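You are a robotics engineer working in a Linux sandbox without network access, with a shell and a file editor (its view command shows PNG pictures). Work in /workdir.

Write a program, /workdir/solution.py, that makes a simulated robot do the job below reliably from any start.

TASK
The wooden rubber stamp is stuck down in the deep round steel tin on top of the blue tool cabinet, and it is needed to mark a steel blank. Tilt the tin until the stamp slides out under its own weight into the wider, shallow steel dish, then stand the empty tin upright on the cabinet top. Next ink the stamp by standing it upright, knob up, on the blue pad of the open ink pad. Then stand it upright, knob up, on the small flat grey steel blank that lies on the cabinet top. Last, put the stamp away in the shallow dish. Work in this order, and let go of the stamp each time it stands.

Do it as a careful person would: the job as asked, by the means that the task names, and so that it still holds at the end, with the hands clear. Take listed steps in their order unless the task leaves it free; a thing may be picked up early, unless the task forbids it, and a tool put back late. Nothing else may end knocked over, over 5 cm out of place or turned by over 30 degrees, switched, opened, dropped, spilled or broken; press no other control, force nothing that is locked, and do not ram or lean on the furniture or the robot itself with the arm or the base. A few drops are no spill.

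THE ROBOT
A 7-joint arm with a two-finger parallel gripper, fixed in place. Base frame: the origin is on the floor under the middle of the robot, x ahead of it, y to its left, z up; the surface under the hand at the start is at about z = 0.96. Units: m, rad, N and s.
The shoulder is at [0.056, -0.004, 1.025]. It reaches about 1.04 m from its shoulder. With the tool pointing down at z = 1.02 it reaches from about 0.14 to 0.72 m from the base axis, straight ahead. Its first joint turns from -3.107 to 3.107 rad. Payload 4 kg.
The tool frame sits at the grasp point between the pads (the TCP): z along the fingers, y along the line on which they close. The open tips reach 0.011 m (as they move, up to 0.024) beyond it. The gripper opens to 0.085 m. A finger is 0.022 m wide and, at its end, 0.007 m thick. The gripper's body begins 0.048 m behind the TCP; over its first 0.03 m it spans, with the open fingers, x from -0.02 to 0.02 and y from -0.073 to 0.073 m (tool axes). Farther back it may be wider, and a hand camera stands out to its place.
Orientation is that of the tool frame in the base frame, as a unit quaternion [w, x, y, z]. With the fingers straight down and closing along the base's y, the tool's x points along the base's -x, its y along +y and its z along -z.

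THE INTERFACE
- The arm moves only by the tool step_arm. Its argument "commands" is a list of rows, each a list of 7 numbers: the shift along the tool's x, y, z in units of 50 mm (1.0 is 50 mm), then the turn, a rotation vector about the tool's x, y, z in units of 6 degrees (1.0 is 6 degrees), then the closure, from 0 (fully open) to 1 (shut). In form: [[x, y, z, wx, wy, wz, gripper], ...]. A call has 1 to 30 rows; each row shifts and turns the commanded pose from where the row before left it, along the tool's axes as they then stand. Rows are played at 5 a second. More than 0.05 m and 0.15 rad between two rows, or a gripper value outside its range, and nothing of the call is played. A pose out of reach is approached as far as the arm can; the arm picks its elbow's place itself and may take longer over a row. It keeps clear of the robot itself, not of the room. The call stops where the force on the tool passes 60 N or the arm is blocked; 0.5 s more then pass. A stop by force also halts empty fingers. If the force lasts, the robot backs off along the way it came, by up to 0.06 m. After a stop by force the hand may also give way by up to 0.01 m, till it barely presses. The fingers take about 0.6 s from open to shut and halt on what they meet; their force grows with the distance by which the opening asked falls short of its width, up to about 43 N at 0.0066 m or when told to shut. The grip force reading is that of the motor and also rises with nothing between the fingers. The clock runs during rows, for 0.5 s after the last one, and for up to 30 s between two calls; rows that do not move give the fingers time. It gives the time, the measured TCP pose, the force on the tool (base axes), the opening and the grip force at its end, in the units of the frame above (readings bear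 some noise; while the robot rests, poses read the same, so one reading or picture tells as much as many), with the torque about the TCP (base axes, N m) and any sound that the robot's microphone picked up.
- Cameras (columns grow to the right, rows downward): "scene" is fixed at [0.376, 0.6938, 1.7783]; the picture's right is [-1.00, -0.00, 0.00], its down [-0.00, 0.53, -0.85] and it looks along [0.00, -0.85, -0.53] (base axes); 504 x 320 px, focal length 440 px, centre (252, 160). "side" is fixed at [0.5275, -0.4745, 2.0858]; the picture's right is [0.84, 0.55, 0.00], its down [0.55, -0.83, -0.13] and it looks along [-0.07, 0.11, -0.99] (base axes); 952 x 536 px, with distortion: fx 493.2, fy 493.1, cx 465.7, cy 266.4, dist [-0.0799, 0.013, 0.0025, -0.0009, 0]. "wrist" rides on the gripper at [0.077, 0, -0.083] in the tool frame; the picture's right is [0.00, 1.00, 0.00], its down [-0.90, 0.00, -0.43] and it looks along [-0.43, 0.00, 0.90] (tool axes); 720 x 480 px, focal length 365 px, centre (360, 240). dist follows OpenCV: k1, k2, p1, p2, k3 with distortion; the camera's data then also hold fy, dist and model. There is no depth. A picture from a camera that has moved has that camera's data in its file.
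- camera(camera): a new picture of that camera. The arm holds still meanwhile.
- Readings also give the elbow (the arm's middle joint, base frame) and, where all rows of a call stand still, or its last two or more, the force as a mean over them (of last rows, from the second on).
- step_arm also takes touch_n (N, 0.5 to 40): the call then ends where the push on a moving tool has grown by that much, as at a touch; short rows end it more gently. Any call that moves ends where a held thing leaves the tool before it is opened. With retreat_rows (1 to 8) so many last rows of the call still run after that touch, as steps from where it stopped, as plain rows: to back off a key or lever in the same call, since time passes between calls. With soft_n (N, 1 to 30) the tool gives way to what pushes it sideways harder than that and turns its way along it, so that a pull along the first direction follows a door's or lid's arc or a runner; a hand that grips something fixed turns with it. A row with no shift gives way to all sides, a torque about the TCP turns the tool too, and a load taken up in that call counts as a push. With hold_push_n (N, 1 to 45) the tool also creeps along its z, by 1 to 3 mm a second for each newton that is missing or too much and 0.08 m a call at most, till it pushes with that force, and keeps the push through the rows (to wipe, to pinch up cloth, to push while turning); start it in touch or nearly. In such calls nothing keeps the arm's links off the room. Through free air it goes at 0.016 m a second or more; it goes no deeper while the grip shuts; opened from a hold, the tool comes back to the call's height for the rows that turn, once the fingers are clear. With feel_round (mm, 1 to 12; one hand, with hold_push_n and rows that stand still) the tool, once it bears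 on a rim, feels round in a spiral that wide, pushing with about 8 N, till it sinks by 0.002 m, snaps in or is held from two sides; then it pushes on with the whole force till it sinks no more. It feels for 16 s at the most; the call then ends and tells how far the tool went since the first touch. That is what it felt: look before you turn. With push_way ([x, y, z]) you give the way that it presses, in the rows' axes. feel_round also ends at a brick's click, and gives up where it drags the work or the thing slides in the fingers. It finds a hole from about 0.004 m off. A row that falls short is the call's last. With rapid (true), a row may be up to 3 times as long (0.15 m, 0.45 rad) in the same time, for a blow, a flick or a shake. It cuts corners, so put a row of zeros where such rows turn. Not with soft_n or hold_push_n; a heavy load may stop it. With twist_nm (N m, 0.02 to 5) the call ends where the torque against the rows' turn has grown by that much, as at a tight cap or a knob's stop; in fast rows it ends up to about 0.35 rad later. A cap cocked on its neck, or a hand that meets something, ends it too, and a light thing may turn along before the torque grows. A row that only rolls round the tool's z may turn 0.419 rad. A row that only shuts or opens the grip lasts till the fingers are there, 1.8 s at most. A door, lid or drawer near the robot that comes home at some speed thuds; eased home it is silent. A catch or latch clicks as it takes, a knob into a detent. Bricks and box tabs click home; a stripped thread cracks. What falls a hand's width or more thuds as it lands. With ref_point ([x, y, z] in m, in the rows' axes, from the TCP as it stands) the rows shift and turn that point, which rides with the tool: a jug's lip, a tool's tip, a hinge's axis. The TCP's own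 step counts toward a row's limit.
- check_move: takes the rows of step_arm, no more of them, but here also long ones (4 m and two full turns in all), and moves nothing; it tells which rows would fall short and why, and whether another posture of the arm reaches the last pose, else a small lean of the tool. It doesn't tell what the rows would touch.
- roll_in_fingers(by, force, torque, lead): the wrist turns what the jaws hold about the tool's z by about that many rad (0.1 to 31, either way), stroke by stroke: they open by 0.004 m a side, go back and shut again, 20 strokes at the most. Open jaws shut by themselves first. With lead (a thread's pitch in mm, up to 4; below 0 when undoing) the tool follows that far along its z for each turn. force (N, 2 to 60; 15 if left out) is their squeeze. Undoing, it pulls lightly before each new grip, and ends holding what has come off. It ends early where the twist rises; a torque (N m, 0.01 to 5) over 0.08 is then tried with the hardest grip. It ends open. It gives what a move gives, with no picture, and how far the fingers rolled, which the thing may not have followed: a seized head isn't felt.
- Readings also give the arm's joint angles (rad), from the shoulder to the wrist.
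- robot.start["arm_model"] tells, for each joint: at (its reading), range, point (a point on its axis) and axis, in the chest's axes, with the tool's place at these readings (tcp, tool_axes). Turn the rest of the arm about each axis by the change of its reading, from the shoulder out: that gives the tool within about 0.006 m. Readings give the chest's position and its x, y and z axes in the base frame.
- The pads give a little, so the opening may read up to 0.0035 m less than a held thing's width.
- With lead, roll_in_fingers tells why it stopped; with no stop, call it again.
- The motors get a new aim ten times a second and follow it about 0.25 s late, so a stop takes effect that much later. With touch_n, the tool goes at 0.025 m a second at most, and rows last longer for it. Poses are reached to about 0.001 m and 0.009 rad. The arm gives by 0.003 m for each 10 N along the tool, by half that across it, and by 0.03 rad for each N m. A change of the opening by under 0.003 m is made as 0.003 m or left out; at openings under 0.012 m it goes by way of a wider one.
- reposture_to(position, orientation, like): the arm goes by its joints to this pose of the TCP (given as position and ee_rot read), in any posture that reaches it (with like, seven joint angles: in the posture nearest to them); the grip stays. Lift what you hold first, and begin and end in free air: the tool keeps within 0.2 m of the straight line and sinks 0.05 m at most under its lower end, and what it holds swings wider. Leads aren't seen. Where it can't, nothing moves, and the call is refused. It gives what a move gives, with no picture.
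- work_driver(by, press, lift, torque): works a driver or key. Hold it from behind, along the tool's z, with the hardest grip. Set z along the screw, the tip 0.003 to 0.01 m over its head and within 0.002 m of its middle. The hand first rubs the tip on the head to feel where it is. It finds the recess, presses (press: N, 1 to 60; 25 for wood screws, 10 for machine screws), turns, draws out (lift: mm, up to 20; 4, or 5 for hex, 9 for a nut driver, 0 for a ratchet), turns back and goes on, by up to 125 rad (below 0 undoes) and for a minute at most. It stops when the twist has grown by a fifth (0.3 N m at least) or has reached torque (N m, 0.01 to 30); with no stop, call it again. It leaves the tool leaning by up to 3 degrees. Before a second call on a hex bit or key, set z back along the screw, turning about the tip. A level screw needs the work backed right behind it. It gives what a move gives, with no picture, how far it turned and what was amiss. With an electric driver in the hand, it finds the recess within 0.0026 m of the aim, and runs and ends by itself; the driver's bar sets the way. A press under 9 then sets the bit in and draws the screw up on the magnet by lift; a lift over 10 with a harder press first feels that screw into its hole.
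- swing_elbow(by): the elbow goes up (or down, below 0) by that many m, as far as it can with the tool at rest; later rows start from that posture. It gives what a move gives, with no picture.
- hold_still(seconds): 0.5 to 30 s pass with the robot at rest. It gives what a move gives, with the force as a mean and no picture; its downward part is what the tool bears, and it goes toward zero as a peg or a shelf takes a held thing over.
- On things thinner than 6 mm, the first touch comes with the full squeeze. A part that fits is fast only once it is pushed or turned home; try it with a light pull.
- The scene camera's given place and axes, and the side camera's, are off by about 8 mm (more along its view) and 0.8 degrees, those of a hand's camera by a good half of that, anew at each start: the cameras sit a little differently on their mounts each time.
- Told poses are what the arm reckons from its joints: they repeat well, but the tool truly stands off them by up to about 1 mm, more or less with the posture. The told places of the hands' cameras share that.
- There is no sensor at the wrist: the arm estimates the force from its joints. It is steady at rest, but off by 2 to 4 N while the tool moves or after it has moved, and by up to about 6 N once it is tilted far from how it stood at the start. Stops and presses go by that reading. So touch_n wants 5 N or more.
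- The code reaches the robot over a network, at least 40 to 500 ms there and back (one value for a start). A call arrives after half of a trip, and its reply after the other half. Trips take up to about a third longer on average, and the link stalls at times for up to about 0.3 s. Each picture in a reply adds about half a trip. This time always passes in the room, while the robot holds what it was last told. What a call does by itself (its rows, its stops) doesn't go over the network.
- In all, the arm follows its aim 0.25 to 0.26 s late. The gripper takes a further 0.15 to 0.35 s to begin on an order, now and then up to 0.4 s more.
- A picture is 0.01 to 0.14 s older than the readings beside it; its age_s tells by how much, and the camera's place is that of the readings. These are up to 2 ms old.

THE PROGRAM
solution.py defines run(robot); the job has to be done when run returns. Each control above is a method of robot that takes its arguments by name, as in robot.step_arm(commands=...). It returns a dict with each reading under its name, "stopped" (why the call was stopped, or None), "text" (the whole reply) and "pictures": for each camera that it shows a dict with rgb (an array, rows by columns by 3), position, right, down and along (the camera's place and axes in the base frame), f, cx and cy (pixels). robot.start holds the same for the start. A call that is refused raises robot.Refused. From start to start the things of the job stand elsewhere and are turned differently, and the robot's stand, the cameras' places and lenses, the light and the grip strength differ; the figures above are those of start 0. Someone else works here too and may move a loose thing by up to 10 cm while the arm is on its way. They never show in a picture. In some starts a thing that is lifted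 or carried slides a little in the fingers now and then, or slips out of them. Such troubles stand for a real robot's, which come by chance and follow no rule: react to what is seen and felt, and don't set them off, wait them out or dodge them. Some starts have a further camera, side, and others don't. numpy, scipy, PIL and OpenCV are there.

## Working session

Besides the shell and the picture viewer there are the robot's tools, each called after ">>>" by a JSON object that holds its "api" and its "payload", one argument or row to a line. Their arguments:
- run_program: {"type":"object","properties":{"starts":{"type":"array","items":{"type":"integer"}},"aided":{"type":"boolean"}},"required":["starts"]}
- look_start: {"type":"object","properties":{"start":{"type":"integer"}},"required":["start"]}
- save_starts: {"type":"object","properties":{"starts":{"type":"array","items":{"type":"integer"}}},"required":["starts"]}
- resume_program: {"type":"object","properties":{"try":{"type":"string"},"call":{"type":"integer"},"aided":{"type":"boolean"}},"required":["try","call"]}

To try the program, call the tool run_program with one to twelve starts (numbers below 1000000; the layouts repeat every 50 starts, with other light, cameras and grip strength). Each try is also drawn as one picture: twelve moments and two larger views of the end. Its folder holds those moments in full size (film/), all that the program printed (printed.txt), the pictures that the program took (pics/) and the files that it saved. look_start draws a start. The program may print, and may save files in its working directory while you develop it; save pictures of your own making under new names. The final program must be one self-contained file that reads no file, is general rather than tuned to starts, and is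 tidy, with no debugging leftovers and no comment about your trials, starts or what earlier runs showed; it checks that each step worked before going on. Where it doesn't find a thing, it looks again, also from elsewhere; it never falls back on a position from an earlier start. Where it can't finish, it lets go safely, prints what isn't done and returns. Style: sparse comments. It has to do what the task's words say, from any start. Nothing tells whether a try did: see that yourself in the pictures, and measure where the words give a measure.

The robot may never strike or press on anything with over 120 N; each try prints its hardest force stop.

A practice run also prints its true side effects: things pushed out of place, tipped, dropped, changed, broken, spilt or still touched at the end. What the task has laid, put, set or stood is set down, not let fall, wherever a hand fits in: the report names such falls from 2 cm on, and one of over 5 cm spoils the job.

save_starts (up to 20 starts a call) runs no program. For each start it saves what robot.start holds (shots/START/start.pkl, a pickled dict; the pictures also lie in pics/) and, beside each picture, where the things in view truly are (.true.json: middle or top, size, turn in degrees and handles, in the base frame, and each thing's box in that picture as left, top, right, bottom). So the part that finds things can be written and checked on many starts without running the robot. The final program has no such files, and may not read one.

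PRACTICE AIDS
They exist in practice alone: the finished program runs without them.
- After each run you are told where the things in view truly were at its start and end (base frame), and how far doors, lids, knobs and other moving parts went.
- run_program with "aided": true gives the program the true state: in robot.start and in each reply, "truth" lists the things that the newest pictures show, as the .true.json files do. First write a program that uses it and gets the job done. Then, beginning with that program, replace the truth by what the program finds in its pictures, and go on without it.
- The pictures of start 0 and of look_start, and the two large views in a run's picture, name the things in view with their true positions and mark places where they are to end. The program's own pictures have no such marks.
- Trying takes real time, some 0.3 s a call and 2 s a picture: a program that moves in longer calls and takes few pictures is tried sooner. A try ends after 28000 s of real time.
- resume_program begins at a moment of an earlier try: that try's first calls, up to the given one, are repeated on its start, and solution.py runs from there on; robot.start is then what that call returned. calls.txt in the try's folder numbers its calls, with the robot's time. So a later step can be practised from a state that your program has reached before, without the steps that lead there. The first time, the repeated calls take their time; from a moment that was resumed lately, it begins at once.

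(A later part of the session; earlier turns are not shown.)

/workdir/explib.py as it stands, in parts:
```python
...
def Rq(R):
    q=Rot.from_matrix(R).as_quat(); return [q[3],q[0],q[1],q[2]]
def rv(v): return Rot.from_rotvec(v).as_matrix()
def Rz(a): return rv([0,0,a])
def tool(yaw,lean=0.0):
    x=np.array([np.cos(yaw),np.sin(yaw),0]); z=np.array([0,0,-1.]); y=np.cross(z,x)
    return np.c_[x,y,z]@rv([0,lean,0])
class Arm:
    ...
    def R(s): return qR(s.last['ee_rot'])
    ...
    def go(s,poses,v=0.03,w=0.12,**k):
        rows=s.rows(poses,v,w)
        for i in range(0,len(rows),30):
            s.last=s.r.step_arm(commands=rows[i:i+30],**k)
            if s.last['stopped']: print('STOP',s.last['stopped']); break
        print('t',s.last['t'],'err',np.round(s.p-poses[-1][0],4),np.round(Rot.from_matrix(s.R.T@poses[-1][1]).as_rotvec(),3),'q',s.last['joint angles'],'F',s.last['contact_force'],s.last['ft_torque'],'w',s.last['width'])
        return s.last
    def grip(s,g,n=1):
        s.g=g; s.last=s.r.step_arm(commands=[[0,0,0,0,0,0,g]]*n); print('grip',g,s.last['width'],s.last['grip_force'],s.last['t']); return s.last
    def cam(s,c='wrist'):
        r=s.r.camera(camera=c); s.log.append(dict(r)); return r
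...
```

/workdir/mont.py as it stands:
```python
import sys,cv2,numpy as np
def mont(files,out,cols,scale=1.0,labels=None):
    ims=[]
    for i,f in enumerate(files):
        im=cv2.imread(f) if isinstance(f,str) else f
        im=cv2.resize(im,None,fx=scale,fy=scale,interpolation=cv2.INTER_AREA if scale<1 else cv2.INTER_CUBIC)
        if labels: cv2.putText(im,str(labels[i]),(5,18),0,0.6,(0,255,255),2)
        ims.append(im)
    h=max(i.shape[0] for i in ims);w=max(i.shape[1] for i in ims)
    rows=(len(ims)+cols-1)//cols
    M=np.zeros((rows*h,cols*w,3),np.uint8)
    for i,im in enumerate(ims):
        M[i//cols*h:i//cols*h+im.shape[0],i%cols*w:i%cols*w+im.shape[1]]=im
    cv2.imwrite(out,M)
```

View /workdir/v/a.png

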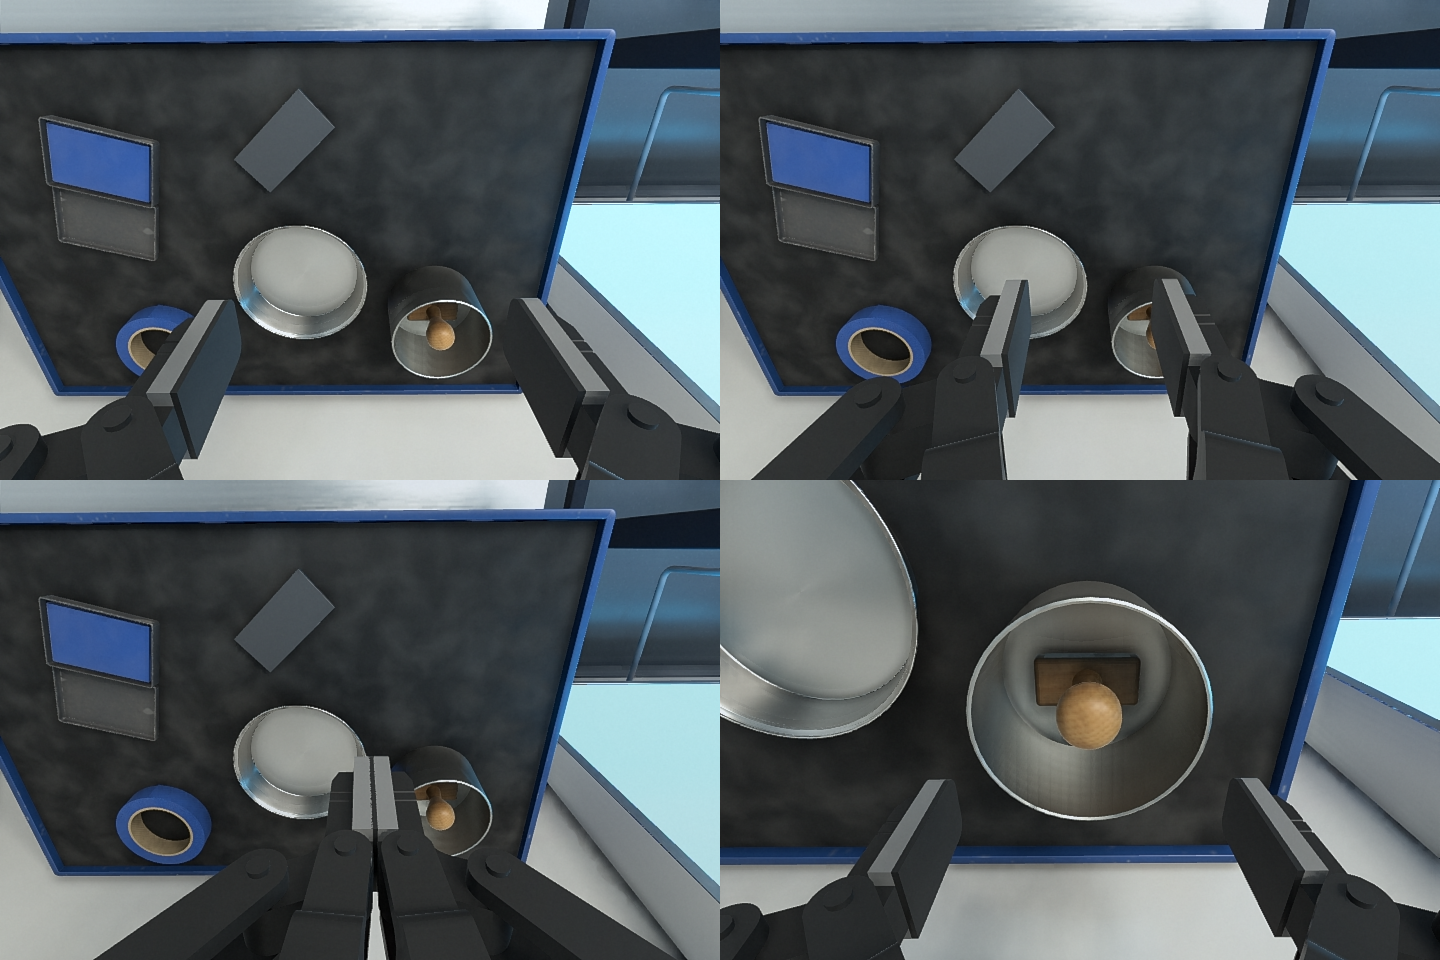

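```bash
cd /workdir; cat >> explib.py <<'E'
S0=np.array([0.06,0,1.025]); L1,L2,L3=0.4208,0.3143,0.3095
def Ry(a): return rv([0,a,0])
def ik(p,R,sign=1):
    w=p-L3*R[:,2]-S0; d=np.linalg.norm(w)
    q4=np.arccos(np.clip((d*d-L1*L1-L2*L2)/(2*L1*L2),-1,1))
    q1=np.arctan2(w[1],w[0]); q2=np.arctan2(np.hypot(w[0],w[1]),w[2])-np.arctan2(L2*np.sin(q4),L1+L2*np.cos(q4))
    M=(Rz(q1)@Ry(q2+q4)).T@R@Rz(np.pi)
    q6=sign*np.arccos(np.clip(M[2,2],-1,1)); q5=-np.arctan2(sign*M[1,2],sign*M[0,2]); q7=-np.arctan2(sign*M[2,1],-sign*M[2,0])
    return np.array([q1,q2,0,q4,q5,q6,q7])
def repo(a,p,R,sign=1):
    q=ik(p,R,sign)
    a.last=a.r.reposture_to(position=[float(x) for x in p],orientation=[float(x) for x in Rq(R)],like=[float(x) for x in q])
    print('repo t',a.last['t'],np.round(q,2),a.last['joint angles'],np.round(a.p-p,4),a.last['stopped'])
E
cat explib.py > solution.py; cat >> solution.py <<'E'
def run(robot):
    a=Arm(robot)
    T={t['name']:t for t in robot.start['truth']}
    tin=np.array(T['scrap tin']['centre']); dish=np.array(T['steel parts dish']['centre'])
    out=[]
    def shot(c):
        r=a.cam(c); out.append((c,r['pictures'][c],a.p,a.R,a.last['width'],r['truth']))
    repo(a,np.array([0.42,-0.35,1.33]),tool(0,0.43)); shot('wrist')
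    print(a.last['text'])
    c=robot.start['pictures']['side']['position']; print(c)
    p=np.array([0.45,-0.45,1.5]); R=tool(-0.9,np.pi/2)
    repo(a,p,R); shot('side')
    a.grip(0.45); shot('side'); a.grip(0.7); shot('side'); a.grip(0.97); shot('side')
    a.go([(p,R@Rz(np.pi/2))]); shot('side')
    a.go([(p,R@Rz(np.pi*0.94))]); shot('side')
    a.grip(0.45); shot('side'); a.grip(0); shot('side')
    repo(a,np.r_[tin[:2]+[-0.04,0.0],1.2],tool(0,0.43)); shot('wrist')
    a.go([(np.r_[tin[:2]+[-0.04,0.0],1.12],tool(0,0.43))]); shot('wrist')
    a.go([(np.r_[dish[:2]+[-0.05,0.0],1.12],tool(0,0.43))]); shot('wrist')
    a.go([(np.r_[0.35,-0.343,1.12],tool(0,0.43))]); shot('wrist')
    a.go([(np.r_[0.37,-0.54,1.12],tool(0,0.43))]); shot('wrist')
    pickle.dump(out,open('out.pkl','wb'))
E
```

```text
(no output)
```

>>> {"api": "run_program", "payload": {
  "starts": [2],
  "aided": true
}}

```text
start 2: the program crashed; ended at 12 s after 3 calls; force stops 0; side effects: none; picture: runs/005_start2/film.png
truly, at the start (base frame, m): scrap tin middle [0.55, -0.175, 0.997], turned -90.0 degrees; steel parts dish middle [0.499, -0.332, 0.981], turned 86.0 degrees; tool cabinet top top [0.476, -0.37, 0.96], turned -90.0 degrees; rubber stamp middle [0.55, -0.175, 1.003], turned -90.0 degrees; ink pad middle [0.401, -0.544, 0.968], turned -105.0 degrees; short steel blank middle [0.347, -0.343, 0.964], turned -47.0 degrees; top tool cabinet drawer middle [0.377, -0.37, 0.872], slid to 0.0 (shut 0.0, open 0.375)
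truly, at the end (base frame, m): scrap tin middle [0.55, -0.175, 0.997], turned -90.0 degrees; steel parts dish middle [0.499, -0.332, 0.981], turned 86.0 degrees; tool cabinet top top [0.476, -0.37, 0.96], turned -90.0 degrees; rubber stamp middle [0.55, -0.175, 1.003], turned -90.0 degrees; ink pad middle [0.401, -0.544, 0.968], turned -105.0 degrees; short steel blank middle [0.347, -0.343, 0.964], turned -47.0 degrees; masking tape middle [0.61, -0.525, 0.972], turned -90.0 degrees
truly, parts that move: top tool cabinet drawer slides from 0 (shut) to 375 (open) mm: 0 at the start, 0 to 0 on the way, 0 at the end
repo t 10.1 [-0.99  0.45  0.    0.4  -0.4   2.01  0.77] [-0.997, 0.454, -0.023, 0.393, -0.38, 2.018, 0.759] [-0.0001  0.0004  0.0001] None
t: 10.1
position: [0.4199, -0.3496, 1.3301]
ee_rot: [-0.001, 0.977, -0.001, 0.213]
contact_force: [0.3, 1.5, -0.2]
ft_torque: [-0.17, 0.01, -0.31]
width: 0.0853
grip_force: 0.1
joint angles: [-0.997, 0.454, -0.023, 0.393, -0.38, 2.018, 0.759]
elbow: [0.1559, -0.158, 1.4031]
chest position: [0.0, -0.0, 1.0249]
chest axes: [[1.0, 0.0, 0.0], [0.0, 1.0, 0.0], [0.0, 0.0, 1.0]]
[ 0.1936 -0.3708  2.0594]
Traceback (most recent call last):
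  File "solution.py", line 64, in run
    repo(a,p,R); shot('side')
    ~~~~^^^^^^^
  File "solution.py", line 51, in repo
    a.last=a.r.reposture_to(position=[float(x) for x in p],orientation=[float(x) for x in Rq(R)],like=[float(x) for x in q])
           ~~~~~~~~~~~~~~~~^^^^^^^^^^^^^^^^^^^^^^^^^^^^^^^^^^^^^^^^^^^^^^^^^^^^^^^^^^^^^^^^^^^^^^^^^^^^^^^^^^^^^^^^^^^^^^^^^
Refused: it found no way there; nothing moved
```

```bash
cd /workdir; cat >> explib.py <<'E'
def fk(q):
    A=Rz(q[0])@Ry(q[1]); B=A@Rz(-q[2])@Ry(q[3]); R=B@Rz(-q[4])@Ry(q[5])@Rz(np.pi-q[6])
    return S0+L1*A[:,2]+L2*B[:,2]+L3*R[:,2],R
def jmove(a,p,R,sign=1):
    q0=ik(a.p,a.R,np.sign(a.last['joint angles'][5])); q1=ik(p,R,sign); print('want',np.round(q1,2))
    a.go([fk(q0+(q1-q0)*t) for t in np.linspace(0,1,11)[1:-1]]+[(p,R)],0.04,0.14)
E
python3 - <<'E'
s=open('solution.py').read()
s=s[s.index('def run'):].replace('repo(','jmove(').replace('np.array([0.45,-0.45,1.5]); R=tool(-0.9,np.pi/2)','np.array([0.47,-0.6,1.5]); R=tool(-1.0,np.pi/2)')
open('solution.py','w').write(open('explib.py').read()+s)
E
```

```text
(no output)
```

>>> {"api": "run_program", "payload": {
  "starts": [2],
  "aided": true
}}

```text
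start 2: the program ran to its end; ended at 44 s after 28 calls; force stops 0; side effects: none; picture: runs/006_start2/film.png
truly, at the start (base frame, m): scrap tin middle [0.55, -0.175, 0.997], turned -90.0 degrees; steel parts dish middle [0.499, -0.332, 0.981], turned 86.0 degrees; tool cabinet top top [0.476, -0.37, 0.96], turned -90.0 degrees; rubber stamp middle [0.55, -0.175, 1.003], turned -90.0 degrees; ink pad middle [0.401, -0.544, 0.968], turned -105.0 degrees; short steel blank middle [0.347, -0.343, 0.964], turned -47.0 degrees; top tool cabinet drawer middle [0.377, -0.37, 0.872], slid to 0.0 (shut 0.0, open 0.375)
truly, at the end (base frame, m): scrap tin middle [0.55, -0.175, 0.997], turned -90.0 degrees; steel parts dish middle [0.499, -0.332, 0.981], turned 86.0 degrees; tool cabinet top top [0.476, -0.37, 0.96], turned -90.0 degrees; rubber stamp middle [0.55, -0.175, 1.003], turned -90.0 degrees; ink pad middle [0.401, -0.544, 0.968], turned -105.0 degrees; short steel blank middle [0.347, -0.343, 0.964], turned -47.0 degrees; masking tape middle [0.61, -0.525, 0.972], turned -90.0 degrees
truly, parts that move: top tool cabinet drawer slides from 0 (shut) to 375 (open) mm: 0 at the start, 0 to 0 on the way, 0 at the end
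want [-0.99  0.45  0.    0.4  -0.4   2.01  0.77]
t 6.8 err [-0.0007 -0.0005  0.    ] [ 0.002  0.001 -0.002] q [-1.031, 0.456, -0.143, 0.393, -0.298, 2.005, 0.744] F [0.5, 1.4, -0.9] [-0.16, 0.12, -0.29] w 0.0853
t: 6.8
position: [0.4193, -0.3505, 1.33]
ee_rot: [0.001, 0.977, -0.001, 0.213]
contact_force: [0.5, 1.4, -0.9]
ft_torque: [-0.16, 0.12, -0.29]
width: 0.0853
grip_force: 0.1
joint angles: [-1.031, 0.456, -0.143, 0.393, -0.298, 2.005, 0.744]
elbow: [0.1499, -0.161, 1.4031]
joints allow a turn about the tool's z of: [3.84, -2.443]
chest position: [-0.0001, -0.0, 1.0249]
chest axes: [[1.0, 0.0, 0.0001], [0.0, 1.0, 0.0], [-0.0001, 0.0, 1.0]]
[ 0.1936 -0.3708  2.0594]
want [-0.95  0.27  0.    1.08  0.22  0.23 -0.22]
t 12.0 err [ 0.0012  0.001  -0.0011] [-0.002 -0.    -0.005] q [-0.836, 0.264, 0.176, 1.093, -0.042, 0.218, -0.01] F [-0.3, -1.5, 0.6] [0.03, -0.04, -0.17] w 0.0853
grip 0.45 0.0473 0.1 14.5
grip 0.7 0.0252 0.1 16.8
grip 0.97 0.0023 0.1 19.0
t 23.4 err [-0.0002 -0.001   0.0008] [-0.001  0.003  0.   ] q [-0.59, 0.281, 0.559, 1.094, -0.548, 0.251, -1.187] F [-1.5, -1.9, -0.3] [0.02, -0.05, 0.09] w 0.0023
t 27.4 err [ 0.      0.0009 -0.0005] [-0.005 -0.003 -0.   ] q [-0.394, 0.314, 0.869, 1.107, -0.86, 0.305, -2.361] F [0.0, -0.2, -1.2] [-0.22, -0.24, -0.27] w 0.0023
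grip 0.45 0.0473 0.1 30.2
grip 0 0.0853 0.1 32.4
want [-0.5   0.13  0.    1.32 -0.21  1.32  0.51]
t 36.2 err [ 0.0073 -0.3495  0.1986] [1.052 0.486 1.684] q [-0.01, 0.672, 1.881, 1.18, -1.487, 1.038, -3.061] F [-2.4, -0.4, -1.8] [-0.33, -0.28, 0.06] w 0.0853
t 38.0 err [ 0.0077 -0.3494  0.2787] [1.052 0.484 1.687] q [-0.01, 0.672, 1.881, 1.178, -1.487, 1.038, -3.061] F [-2.3, -0.4, -2.1] [-0.35, -0.28, 0.02] w 0.0853
t 39.8 err [ 0.0687 -0.1924  0.2787] [1.052 0.484 1.687] q [-0.01, 0.672, 1.881, 1.178, -1.487, 1.038, -3.061] F [-2.2, -0.5, -2.1] [-0.35, -0.27, 0.02] w 0.0853
t 41.6 err [ 0.1677 -0.1814  0.2787] [1.052 0.484 1.687] q [-0.01, 0.672, 1.881, 1.178, -1.487, 1.038, -3.061] F [-2.3, -0.4, -2.1] [-0.35, -0.28, 0.02] w 0.0853
t 43.5 err [0.1477 0.0156 0.2787] [1.052 0.484 1.687] q [-0.01, 0.672, 1.881, 1.178, -1.487, 1.038, -3.061] F [-2.3, -0.4, -2.1] [-0.34, -0.27, 0.02] w 0.0853
```

```bash
cd /workdir; cat > vlib.py <<'E'
import numpy as np,cv2,pickle
from mont import mont
def proj(p,P):
    d=np.asarray(P)-p['position']; z=d@p['along']; x=d@p['right']/z; y=d@p['down']/z
    if 'dist' in p:
        k1,k2,p1,p2,k3=p['dist']; r=x*x+y*y; g=1+k1*r+k2*r*r+k3*r**3
        x,y=x*g+2*p1*x*y+p2*(r+2*x*x), y*g+p1*(r+2*y*y)+2*p2*x*y
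    return np.stack([x*p['f']+p['cx'],y*p.get('fy',p['f'])+p['cy']],-1)
E
python3 -c "
from vlib import *
out=pickle.load(open('runs/006_start2/out.pkl','rb'))
ims=[]
for i in (1,2,3,4,5,6):
    c,p,pos,R,w,_=out[i]
    ax=1 if abs(R[2,0])>0.7 else 0
    u,v=np.meshgrid(np.arange(-0.24,0.05,0.0004),np.arange(-0.11,0.11,0.0004))
    P=pos+u[...,None]*R[:,2]+v[...,None]*R[:,ax]
    m=proj(p,P).astype(np.float32)
    im=cv2.remap(p['rgb'][...,::-1].copy(),m[...,0],m[...,1],cv2.INTER_CUBIC)
    im=(255*(im/255.)**0.6).astype(np.uint8)
    for k in range(-24,5,2):
        x=int((k/100+0.24)/0.0004); cv2.line(im,(x,0),(x,549),(0,255,255) if k==0 else (0,140,0),1); cv2.putText(im,str(k),(x+2,545),0,0.4,(0,0,255),1)
    for k in range(-10,11,2):
        y=int((k/100+0.11)/0.0004); cv2.line(im,(0,y),(724,y),(0,255,255) if k==0 else (0,140,0),1); cv2.putText(im,str(k),(2,y-2),0,0.4,(0,0,255),1)
    ims.append(im); print(i,w,ax,R.T@(p['position']-pos))
mont(ims,'v/a.png',2)
"
```

```text
1 0.0853 1 [ 0.56120447  0.10680749 -0.34196338]
2 0.0473 1 [ 0.56139981  0.10630753 -0.34217271]
3 0.0252 1 [ 0.56139969  0.10625324 -0.34225669]
4 0.0023 1 [ 0.56129981  0.10630792 -0.34217283]
5 0.0023 0 [ 0.10740126 -0.559022   -0.34244973]
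6 0.0023 1 [-0.5286655  -0.21397197 -0.34166452]
```

View /workdir/v/a.png

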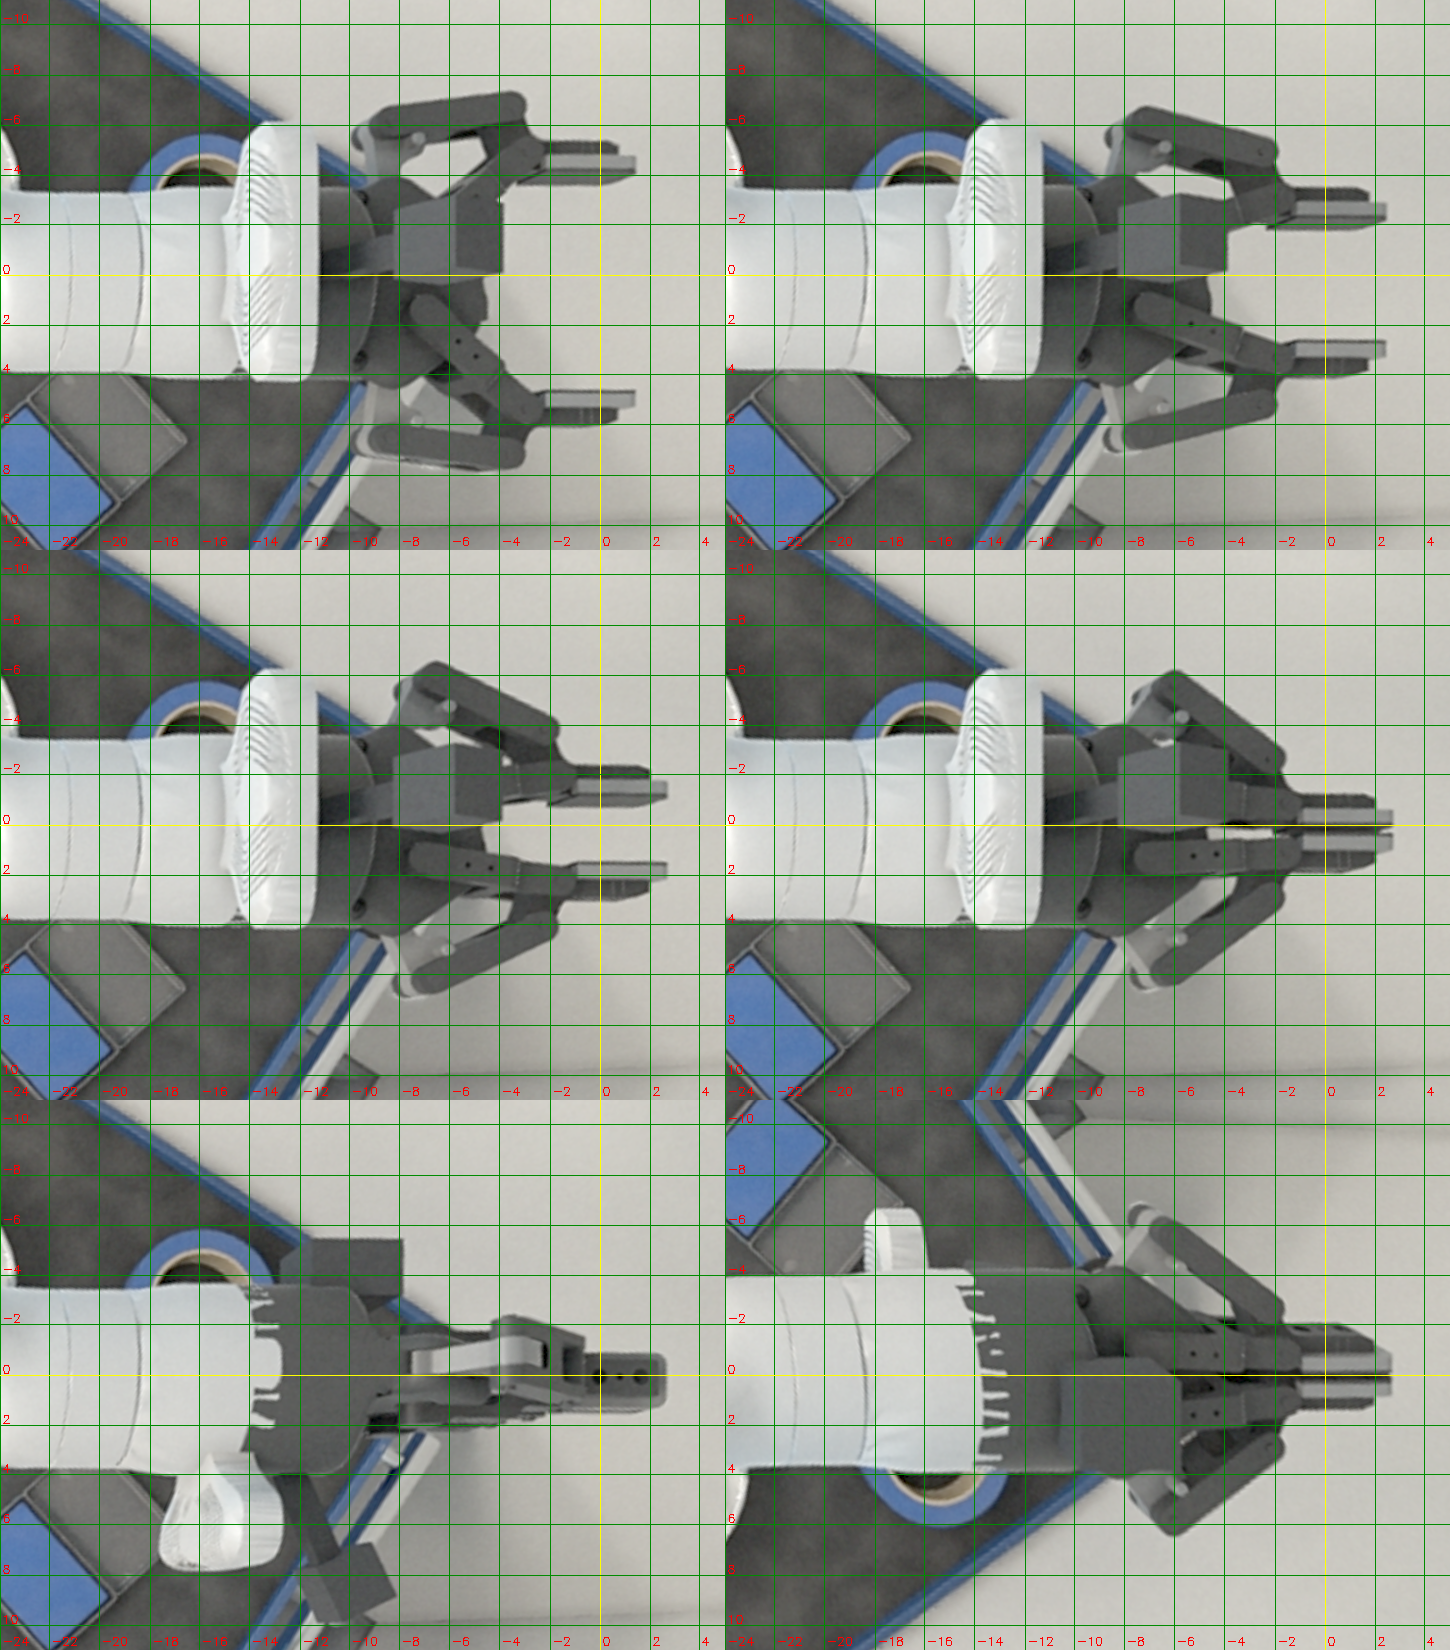

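```bash
cd /workdir; cat > t1.py <<'E'
from explib import *
def jac(q):
    A0=Rz(q[0]);A=A0@Ry(q[1]); B0=A@Rz(-q[2]);B=B0@Ry(q[3]); C0=B@Rz(-q[4]); R=C0@Ry(q[5])@Rz(np.pi-q[6])
    E=S0+L1*A[:,2];W=E+L2*B[:,2];p=W+L3*R[:,2]
    ax=np.array([[0,0,1],A[:,1],-A[:,2],B[:,1],-B[:,2],C0[:,1],-R[:,2]]); pt=np.array([S0,S0,S0,E,E,W,W])
    return p,R,np.r_[np.cross(ax,p-pt).T,ax.T]
def follow(q,poses,n=6):
    q=np.array(q,float)
    for p1,R1 in poses:
        p0,R0,_=jac(q); d=Rot.from_matrix(R0.T@R1).as_rotvec()
        for t in np.linspace(0,1,n+1)[1:]:
            for k in range(3):
                p,R,J=jac(q); e=np.r_[p0+(p1-p0)*t-p,Rot.from_matrix(R0@rv(d*t)@R.T).as_rotvec()]
                q+=J.T@np.linalg.solve(J@J.T+1e-5*np.eye(6),e)
    return q
q=[-0.836, 0.264, 0.176, 1.093, -0.042, 0.218, -0.01]
p,R,_=jac(q); print(p)
q=follow(q,[(p,R@Rz(np.pi/2))],20); print(q.round(3),[-0.59, 0.281, 0.559, 1.094, -0.548, 0.251, -1.187])
q=follow(q,[(p,R@Rz(np.pi*.94))],20); print(q.round(3),[-0.394, 0.314, 0.869, 1.107, -0.86, 0.305, -2.361])
q=np.array([-0.565, 0.086, 0.169, 1.1, -0.016, 1.958, -2.414]); p,R,_=jac(q); print(p)
q0=ik(p,R);q1=ik(np.array([0.42,-0.35,1.33]),tool(0,0.43))
q=follow(q,[fk(q0+(q1-q0)*t) for t in np.linspace(0,1,11)[1:]]); print(q.round(3),[-1.031, 0.456, -0.143, 0.393, -0.298, 2.005, 0.744])
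q0=q1;q1=ik(np.array([0.47,-0.6,1.5]),tool(-1.0,np.pi/2))
q=follow([-1.031, 0.456, -0.143, 0.393, -0.298, 2.005, 0.744],[fk(q0+(q1-q0)*t) for t in np.linspace(0,1,11)[1:]]); print(q.round(3),[-0.836, 0.264, 0.176, 1.093, -0.042, 0.218, -0.01])
q=np.array([-0.74, 0.265, -0.003, 0.822, 0.0, 2.056, -2.403])
q=follow(q,[(np.array([0.55,-0.175,1.1]),tool(np.pi))],20); print(q.round(3),[-0.387, 0.518, -0.084, 0.993, 0.044, 1.634, -2.824])
E
python3 t1.py
```

```text
[ 0.46850423 -0.59896281  1.49886534]
[-0.594  0.289  0.552  1.093 -0.555  0.246 -1.186] [-0.59, 0.281, 0.559, 1.094, -0.548, 0.251, -1.187]
[-0.413  0.338  0.874  1.093 -0.942  0.314 -2.306] [-0.394, 0.314, 0.869, 1.107, -0.86, 0.305, -2.361]
[ 0.30777964 -0.21265022  1.25306677]
[-1.047  0.453 -0.207  0.399 -0.259  2.002  0.73 ] [-1.031, 0.456, -0.143, 0.393, -0.298, 2.005, 0.744]
[-0.826  0.27   0.187  1.083 -0.03   0.223 -0.021] [-0.836, 0.264, 0.176, 1.093, -0.042, 0.218, -0.01]
[-0.384  0.514 -0.082  1.001  0.04   1.628 -2.826] [-0.387, 0.518, -0.084, 0.993, 0.044, 1.634, -2.824]
```

```bash
cd /workdir; mkdir -p src; cat > src/a_geom.py <<'E'
"""Pour the stamp out of its tin, stand it on the ink pad and on the blank, and put it in the dish."""
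import cv2
import numpy as np
from scipy import ndimage
from scipy.optimize import least_squares
from scipy.spatial.transform import Rotation

TOP = 0.96
CABINET = (0.656, 0.436)
TIN_R, TIN_H = 0.055, 0.075
DISH_R, DISH_H, DISH_FLOOR_R, DISH_FLOOR = 0.074, 0.042, 0.058, 0.003
TAPE_R, TAPE_H = 0.056, 0.025
PAD, PAD_H = (0.098, 0.058), 0.014
BLANK, BLANK_H = (0.100, 0.050), 0.008
OPEN = 0.085
UP = np.array([0.0, 0.0, 1.0])
DEG = np.pi / 180


class Trouble(Exception):
    """A step that did not work."""


# ---------------------------------------------------------------- geometry

def pose(p=(0, 0, 0), R=np.eye(3)):
    p, R = np.asarray(p, float), np.asarray(R, float)
    T = np.zeros(np.broadcast_shapes(p.shape[:-1], R.shape[:-2]) + (4, 4))
    T[..., :3, :3], T[..., :3, 3], T[..., 3, 3] = R, p, 1
    return T


def turn(axis, angle):
    """Turn about coordinate axis 0, 1 or 2."""
    angle = np.asarray(angle, float)
    i, j = (axis + 1) % 3, (axis + 2) % 3
    T = np.zeros(angle.shape + (4, 4))
    T[..., 3, 3] = T[..., axis, axis] = 1
    T[..., i, i] = T[..., j, j] = np.cos(angle)
    T[..., j, i] = np.sin(angle)
    T[..., i, j] = -T[..., j, i]
    return T


def shift(x=0.0, y=0.0, z=0.0):
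    return pose(np.stack(np.broadcast_arrays(x, y, z), -1))


def twist(v):
    """Pose from a shift and a rotation vector."""
    return pose(v[:3], Rotation.from_rotvec(v[3:6]).as_matrix())


def inv(T):
    return np.linalg.inv(T)


def apply(T, points):
    return np.asarray(points) @ np.swapaxes(T[..., :3, :3], -1, -2) + T[..., None, :3, 3]


def rotvec(T):
    return Rotation.from_matrix(T[..., :3, :3]).as_rotvec()


def norm(v):
    return np.linalg.norm(v, axis=-1)


def wrap(angle, period=2 * np.pi):
    return (angle + period / 2) % period - period / 2


def bearing(v):
    return np.arctan2(v[..., 1], v[..., 0])


def tilt(T):
    return np.arccos(np.clip(T[..., 2, 2], -1, 1))


def standing(x, y, yaw=0.0, z=TOP):
    return shift(x, y, z) @ turn(2, yaw)


def hand_down(yaw, lean=0.0):
    """Fingers down with the camera towards yaw, then leant so that they point that way."""
    return turn(2, yaw) @ turn(0, np.pi) @ turn(1, lean)


def subdivide(start, poses, step, angle):
    out = []
    for T in poses:
        d, w = T[:3, 3] - start[:3, 3], rotvec(inv(start) @ T)
        n = max(1, int(np.ceil(max(norm(d) / step, norm(w) / angle))))
        t = np.arange(1, n + 1)[:, None] / n
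        out.extend(pose(start[:3, 3] + t * d, start[:3, :3] @ Rotation.from_rotvec(t * w).as_matrix()))
        start = T
    return np.array(out)


def ring(radius, z=0.0, n=48):
    a = np.arange(n) * 2 * np.pi / n
    return np.stack([radius * np.cos(a), radius * np.sin(a), np.full(n, z)], -1)


def grid(*axes):
    return [a.ravel() for a in np.meshgrid(*axes, indexing="ij")]

E
cat > src/b_arm.py <<'E'

# ---------------------------------------------------------------- the arm

def tip_reach(width):
    return np.interp(width, [0.0, 0.025, 0.047, 0.065, OPEN], [0.024, 0.024, 0.022, 0.018, 0.011])


def hand_balls(width):
    """Balls (x, y, z, radius) in the tool frame that cover the hand; the pads come first."""
    half, tip = width / 2, tip_reach(width)
    pads = [(x, s * (half + y), tip - z, 0.004) for s in (-1, 1) for x in (-0.007, 0.007)
            for y, z in ((0.004, 0.004), (0.004, 0.018), (0.004, 0.032), (0.009, 0.011), (0.009, 0.025))]
    links = []
    for s in (-1, 1):
        for t in np.linspace(0, 1, 4):
            inner = (1 - t) * np.array([half + 0.007, tip - 0.046]) + t * np.array([0.013, -0.075])
            outer = (1 - t) * np.array([half + 0.022, tip - 0.047]) + t * np.array([0.062, -0.08])
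            links += [(x, s * inner[0], inner[1], 0.008) for x in (-0.011, 0.011)]
            links += [(x, s * outer[0], outer[1], 0.008) for x in (-0.006, 0.006)]
    body = [(0, y, -0.07, 0.022) for y in (-0.018, 0.018)]
    body += [(0, 0, z, 0.04) for z in np.arange(-0.115, -0.28, -0.04)] + [(0, 0, -0.31, 0.055)]
    body += [(0.083, 0, -0.1, 0.021), (0.05, 0, -0.112, 0.01)]
    body += [(-0.044, y, z, 0.016) for y in (-0.009, 0.009) for z in (-0.093, -0.114)]
    body += [(0.058, y, -0.155, 0.023) for y in (-0.028, 0, 0.028)]
    return np.array(pads + links + body)


PAD_BALLS = 20


class Kinematics:
    """The arm as shoulder, elbow and wrist; it follows rows with the least joint motion."""

    def __init__(self, start):
        model = start["arm_model"]
        point = np.array(model["point"])
        self.shoulder = np.array(start["chest position"]) + [point[0, 0], point[0, 1], point[1, 2]]
        self.upper, self.fore = norm(point[3] - point[1]), norm(point[5] - point[3])
        self.hand = norm(model["tcp"] - point[5])
        self.low, self.high = np.array(model["range"]).T
        self.low[3] = 0.2

    def chain(self, q):
        upper = turn(2, q[..., 0]) @ turn(1, q[..., 1])
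        fore = upper @ turn(2, -q[..., 2]) @ turn(1, q[..., 3])
        wrist = fore @ turn(2, -q[..., 4])
        T = wrist @ turn(1, q[..., 5]) @ turn(2, np.pi - q[..., 6])
        e = self.shoulder + self.upper * upper[..., :3, 2]
        w = e + self.fore * fore[..., :3, 2]
        T[..., :3, 3] = w + self.hand * T[..., :3, 2]
        return T, e, w, (upper, fore, wrist)

    def solve(self, T, branch):
        """Joints with the elbow up; branch is the sign of the wrist's bend."""
        w = T[..., :3, 3] - self.hand * T[..., :3, 2] - self.shoulder
        c = (norm(w) ** 2 - self.upper ** 2 - self.fore ** 2) / (2 * self.upper * self.fore)
        q4 = np.arccos(np.clip(c, -1, 1))
        q1 = bearing(w)
        q2 = np.arctan2(norm(w[..., :2]), w[..., 2]) - np.arctan2(
            self.fore * np.sin(q4), self.upper + self.fore * np.cos(q4))
        M = turn(1, -q2 - q4) @ turn(2, -q1) @ T @ turn(2, np.pi)
        q5 = -np.arctan2(branch * M[..., 1, 2], branch * M[..., 0, 2])
        q7 = -np.arctan2(branch * M[..., 2, 1], -branch * M[..., 2, 0])
        return np.stack([q1, q2, 0 * q1, q4, q5, branch * tilt(M), q7], -1)

    def margin(self, q):
        """Room to the joints' ends; the rolling joints drift, so they need more."""
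        room = np.minimum(q - self.low, self.high - q)
        return (room * [1, 1, 0.5, 1, 0.5, 1.5, 0.5]).min(-1)

    def ease(self, T):
        return np.maximum(self.margin(self.solve(T, 1)), self.margin(self.solve(T, -1)))

    def follow(self, q, poses):
        out = []
        for goal in subdivide(self.chain(q)[0], poses, 0.025, 0.1):
            for _ in range(2):
                T, e, w, (upper, fore, wrist) = self.chain(q)
                axes = np.array([UP, upper[:3, 1], -upper[:3, 2], fore[:3, 1], -fore[:3, 2],
                                 wrist[:3, 1], -T[:3, 2]])
                pivots = np.array([self.shoulder] * 3 + [e, e, w, w])
                J = np.hstack([np.cross(axes, T[:3, 3] - pivots), axes]).T
                miss = np.r_[goal[:3, 3] - T[:3, 3], rotvec(goal @ inv(T))]
                q = q + J.T @ np.linalg.solve(J @ J.T + 1e-5 * np.eye(6), miss)
            out.append(q)
        return np.array(out)


class Arm:
    def __init__(self, robot):
        self.robot = robot
        self.kin = Kinematics(robot.start)
        self.closure = 0.0
        self.read(robot.start)

    def read(self, reply):
        w, x, y, z = reply["ee_rot"]
        self.T = pose(reply["position"], Rotation.from_quat([x, y, z, w]).as_matrix())
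        self.q = np.array(reply["joint angles"])
        self.width = reply["width"]
        self.force = np.array(reply["contact_force"])
        self.stopped = reply["stopped"]
        self.reply = reply  #DBG

    def move(self, poses, step=0.03, angle=0.12, **options):
        """Go through the poses; False if the arm stopped or fell short."""
        path = subdivide(self.T, poses, step, angle)
        for part in np.array_split(path, (len(path) + 27) // 28):
            part = subdivide(self.T, part, 0.048, 0.145)[:30]
            steps = inv(np.concatenate([[self.T], part[:-1]])) @ part
            rows = np.c_[steps[:, :3, 3] / 0.05, rotvec(steps) / (6 * DEG), np.full(len(part), self.closure)]
            self.read(self.robot.step_arm(commands=rows.tolist(), **options))
            miss = inv(self.T) @ part[-1]
            log('move', len(rows), 't', self.reply['t'], 'miss', miss[:3, 3] * 1000, rotvec(miss), 'q', self.q, 'F', self.force, 'w', self.width, self.stopped, [(k, v) for k, v in self.reply.items() if k not in USUAL])  #DBG
            if self.stopped or norm(miss[:3, 3]) > 0.01 or norm(rotvec(miss)) > 0.06:
                return False
        return True

    def grip(self, width):
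        self.closure = float(np.clip(1 - width / OPEN, 0, 1))
        self.read(self.robot.step_arm(commands=[[0, 0, 0, 0, 0, 0, self.closure]]))
        log('grip', width, self.width, self.reply['grip_force'], self.force, self.stopped, [(k, v) for k, v in self.reply.items() if k not in USUAL])  #DBG

    def raise_elbow(self):
        if abs(self.q[2]) > 0.25:
            self.read(self.robot.swing_elbow(by=0.4))
            log('elbow', self.q, self.reply['t'], self.stopped)  #DBG

E
cat > src/dbg.py <<'E'

import pickle, time
USUAL = ('stopped', 'text', 't', 'position', 'ee_rot', 'contact_force', 'ft_torque', 'width', 'grip_force', 'joint angles', 'elbow', "joints allow a turn about the tool's z of", 'chest position', 'chest axes', 'truth', 'pictures')
def log(*a):
    print(*[np.round(x, 3).tolist() if isinstance(x, (np.ndarray, float, np.floating)) else x for x in a if not (x is None or (isinstance(x, list) and not x))])
E
cat > exp2.py <<'E'

def tin_grasp(at, side, lean, depth=0.0):
    """Pinch on the tin's wall, in the tin's frame."""
    return turn(2, at) @ shift(TIN_R - 0.003, 0, TIN_H - depth) @ hand_down(side * np.pi / 2, lean) @ shift(0, 0, -0.004)

def run(robot):
    arm = Arm(robot); K = arm.kin
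    out = []
    def shot(c):
        r = robot.camera(camera=c); out.append((c, r['pictures'][c], arm.T, arm.width, r['truth']))
        for t in r['truth']:
            if t['name'] in ('rubber stamp', 'scrap tin') and c == 'side': print('    ', t['name'], t['centre'], t['yaw'], t['tilt'], t.get('handles'))
        pickle.dump(out, open('out.pkl', 'wb'))
    def jmove(T, b=1):
        q1 = K.solve(T, b)
        path = list(K.chain(arm.q + (q1 - arm.q) * np.linspace(0, 1, 11)[1:-1, None])[0]) + [T]
        log('pred', K.follow(arm.q, path)[-1], q1)
        arm.move(path, 0.04, 0.14); arm.raise_elbow()
    T = {t['name']: t for t in robot.start['truth']}
    tin = np.array(T['scrap tin']['centre']); dish = np.array(T['steel parts dish']['centre'])
    az = bearing(tin - K.shoulder)
    jmove(shift(0.42, -0.33, 1.3) @ hand_down(-0.7, 0.43)); shot('wrist')
    side = -1
    tinT = standing(tin[0], tin[1])
    G = tin_grasp(az - side * np.pi / 2, side, 45 * DEG)
    grasp = tinT @ G
    arm.grip(0.03)
    jmove(shift(0, 0, 0.08) @ grasp); shot('wrist')
    arm.move([grasp], 0.01, touch_n=10); shot('wrist')
    arm.grip(0); shot('wrist'); shot('side')
    arm.move([shift(0, 0, 0.06) @ grasp], 0.015); shot('wrist'); shot('side')
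    print(robot.hold_still(seconds=1)['text'])
    phi = 35 * DEG
    lip = az - side * np.pi / 2 + side * (np.pi / 2 + phi)
    held = turn(2, -lip) @ G
    heading = bearing(dish - K.shoulder) + 0.0
    def tipped(th, yaw=None):
        R = turn(1, th)
        if yaw is None: yaw = heading - bearing((R @ held)[:3, 2])
        return turn(2, yaw) @ R, yaw
    _, yaw = tipped(110 * DEG)
    p = np.array([np.cos(yaw), np.sin(yaw), 0])
    def at_lip(th, h):
        R, _ = tipped(th, yaw)
        return pose(np.r_[dish[:2], TOP + h] - 0.04 * p) @ R @ shift(-TIN_R, 0, -TIN_H)
    T80 = at_lip(80 * DEG, 0.065); c = apply(T80, [[0, 0, TIN_H / 2]])[0]
    path = []
    for th in np.arange(0, 71, 10) * DEG:
        path.append(pose([c[0], c[1], TOP + 0.12]) @ tipped(th)[0] @ shift(0, 0, -TIN_H / 2) @ held)
    path.append(T80 @ held)
    qs = K.follow(arm.q, path); log('pred', qs[-1], K.margin(qs).min())
    arm.move(path[:5], 0.02, 0.08); shot('wrist'); shot('side')
    arm.move(path[5:], 0.02, 0.08); shot('wrist'); shot('side'); shot('scene')
    back = []
    for th in (95, 105, 112, 119, 126):
        h = max(0.035, 0.05 - 0.033 * np.tan((th - 90) * DEG))
        P = at_lip(th * DEG, h) @ held
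        b = hand_balls(0.0); z = apply(P, b[:, :3])[:, 2] - b[:, 3]
        P = shift(0, 0, max(0, TOP + 0.03 - z.min())) @ P
        log('tilt', th, h, z.min() - TOP); back.append(P)
        arm.move([P], 0.01, 0.03); shot('wrist'); shot('side')
    shot('scene')
    arm.move([shift(0, 0, 0.05) @ back[-1], shift(0, 0, 0.03) @ path[-1]] + path[-2::-1] + [shift(0, 0, 0.06) @ grasp], 0.02, 0.1); shot('wrist')
    arm.move([shift(0, 0, 0.005) @ grasp], 0.015)
    arm.move([shift(0, 0, -0.005) @ grasp], 0.001, touch_n=6)
    arm.grip(0.03)
    arm.move([shift(0, 0, 0.08) @ grasp], 0.02); arm.grip(OPEN)
    for yaw in (-1.5, -0.7, 0.3):
        jmove(shift(dish[0], dish[1], TOP + 0.02) @ hand_down(yaw, 0.3) @ shift(0, 0, -0.11)); shot('wrist')
    shot('side')
E
cat src/a_geom.py src/dbg.py src/b_arm.py exp2.py > solution.py
```

```text
(no output)
```

>>> {"api": "run_program", "payload": {
  "starts": [2],
  "aided": true
}}

```text
start 2: the program ran to its end; ended at 97 s after 54 calls; force stops 0; side effects: none; picture: runs/007_start2/film.png
truly, at the start (base frame, m): scrap tin middle [0.55, -0.175, 0.997], turned -90.0 degrees; steel parts dish middle [0.499, -0.332, 0.981], turned 86.0 degrees; tool cabinet top top [0.476, -0.37, 0.96], turned -90.0 degrees; rubber stamp middle [0.55, -0.175, 1.003], turned -90.0 degrees; ink pad middle [0.401, -0.544, 0.968], turned -105.0 degrees; short steel blank middle [0.347, -0.343, 0.964], turned -47.0 degrees; top tool cabinet drawer middle [0.377, -0.37, 0.872], slid to 0.0 (shut 0.0, open 0.375)
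truly, at the end (base frame, m): scrap tin middle [0.555, -0.177, 0.997], turned -86.0 degrees; steel parts dish middle [0.499, -0.332, 0.981], turned 86.0 degrees; tool cabinet top top [0.476, -0.37, 0.96], turned -90.0 degrees; rubber stamp middle [0.496, -0.324, 0.99], turned -11.0 degrees; ink pad middle [0.401, -0.544, 0.968], turned -105.0 degrees; short steel blank middle [0.347, -0.343, 0.964], turned -47.0 degrees; top tool cabinet drawer middle [0.377, -0.37, 0.872], slid to 0.0 (shut 0.0, open 0.375); masking tape middle [0.61, -0.525, 0.972], turned -90.0 degrees; second tool cabinet drawer middle [0.377, -0.37, 0.779], slid to 0.0 (shut 0.0, open 0.375); third tool cabinet drawer middle [0.377, -0.37, 0.685], slid to 0.0 (shut 0.0, open 0.375)
truly, parts that move: top tool cabinet drawer slides from 0 (shut) to 375 (open) mm: 0 at the start, 0 to 0 on the way, 0 at the end; second tool cabinet drawer slides from 0 (shut) to 375 (open) mm: 0 at the start, 0 to 0 on the way, 0 at the end; third tool cabinet drawer slides from 0 (shut) to 375 (open) mm: 0 at the start, 0 to 0 on the way, 0 at the end
 0.99]]
tilt 126 0.035 0.015
move 5 t 56.9 miss [-0.157, -0.237, -0.878] [-0.005, -0.001, -0.004] q [-0.979, 0.468, -0.173, 2.468, 0.195, -1.295, -2.627] F [-1.1, 0.2, -2.5] w 0.007
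     scrap tin [0.538, -0.343, 1.073] 35.0 125 None
     rubber stamp [0.496, -0.324, 0.99] -11.0 89 [[0.5, -0.303, 0.99]]
move 27 t 65.5 miss [0.157, -0.289, 0.089] [0.002, -0.002, -0.002] q [-0.648, 0.581, -0.12, 0.878, 0.108, 1.264, -1.319] F [0.4, 0.0, -1.6] w 0.007
move 26 t 71.7 miss [-0.277, 0.024, 1.378] [-0.005, 0.001, -0.0] q [-0.586, 0.051, -0.424, 1.943, 0.363, 0.394, -0.45] F [0.3, 1.1, -2.9] w 0.007
move 4 t 74.2 miss [1.336, 0.304, -0.545] [-0.005, 0.001, -0.0] q [-0.435, 0.124, -0.284, 2.07, 0.733, 0.232, -0.831] F [-0.9, 1.2, -2.0] w 0.007
move 9 t 77.0 miss [-4.42, 0.082, 3.883] [0.008, -0.004, -0.002] q [-0.379, 0.129, -0.234, 2.077, 0.819, 0.229, -0.927] F [0.0, 1.3, -0.2] w 0.007 stopped in row 9: the force on the tool changed by as much as was asked; the commanded pose now lies on the row's line, as far along as the tool got [('stopped in row 9', "the force on the tool changed by as much as was asked; the commanded pose now lies on the row's line, as far along as the tool got")]
grip 0.03 0.03 0.1 [0.1, 1.5, -1.3] [('mean force', [0.12, 1.39, -0.97])]
move 4 t 80.2 miss [-0.328, 0.293, -0.086] [-0.003, 0.0, 0.0] q [-0.565, 0.033, -0.398, 1.894, 0.295, 0.456, -0.382] F [0.8, 0.7, -2.8] w 0.03
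grip 0.085 0.085 0.1 [0.6, 0.8, -3.0] [('mean force', [0.65, 0.72, -2.96])]
pred [-0.535, 0.406, -0.134, 1.267, 0.326, 1.34, -1.139] [-0.451, 0.403, -0.0, 1.267, 0.267, 1.327, -1.095]
move 10 t 85.2 miss [-0.639, -0.343, 0.026] [-0.002, 0.0, -0.001] q [-0.538, 0.407, -0.129, 1.265, 0.321, 1.335, -1.133] F [2.4, -0.5, -1.8] w 0.085
pred [-0.863, 0.29, -0.319, 1.447, 0.142, 1.124, -0.172] [-0.632, 0.279, -0.0, 1.447, 0.022, 1.116, -0.075]
move 10 t 88.9 miss [0.109, 0.238, 0.049] [0.008, 0.0, 0.001] q [-0.848, 0.298, -0.305, 1.436, 0.15, 1.126, -0.175] F [1.4, -0.1, -0.7] w 0.085
elbow [-0.848, 0.3, -0.304, 1.436, 0.15, 1.126, -0.176] 90.2
pred [-1.182, 0.471, -0.559, 1.226, -0.008, 1.341, 0.995] [-0.855, 0.43, -0.0, 1.226, -0.28, 1.37, 1.195]
move 10 t 94.0 miss [-0.273, -0.769, 0.452] [-0.003, -0.003, 0.01] q [-1.194, 0.496, -0.583, 1.204, 0.01, 1.346, 0.998] F [-0.5, 0.6, -2.5] w 0.085
elbow [-1.089, 0.464, -0.389, 1.21, -0.096, 1.351, 1.073] 95.6
     scrap tin [0.555, -0.177, 0.997] -86.0 0 None
     rubber stamp [0.496, -0.324, 0.99] -11.0 89 [[0.5, -0.303, 0.99]]
```

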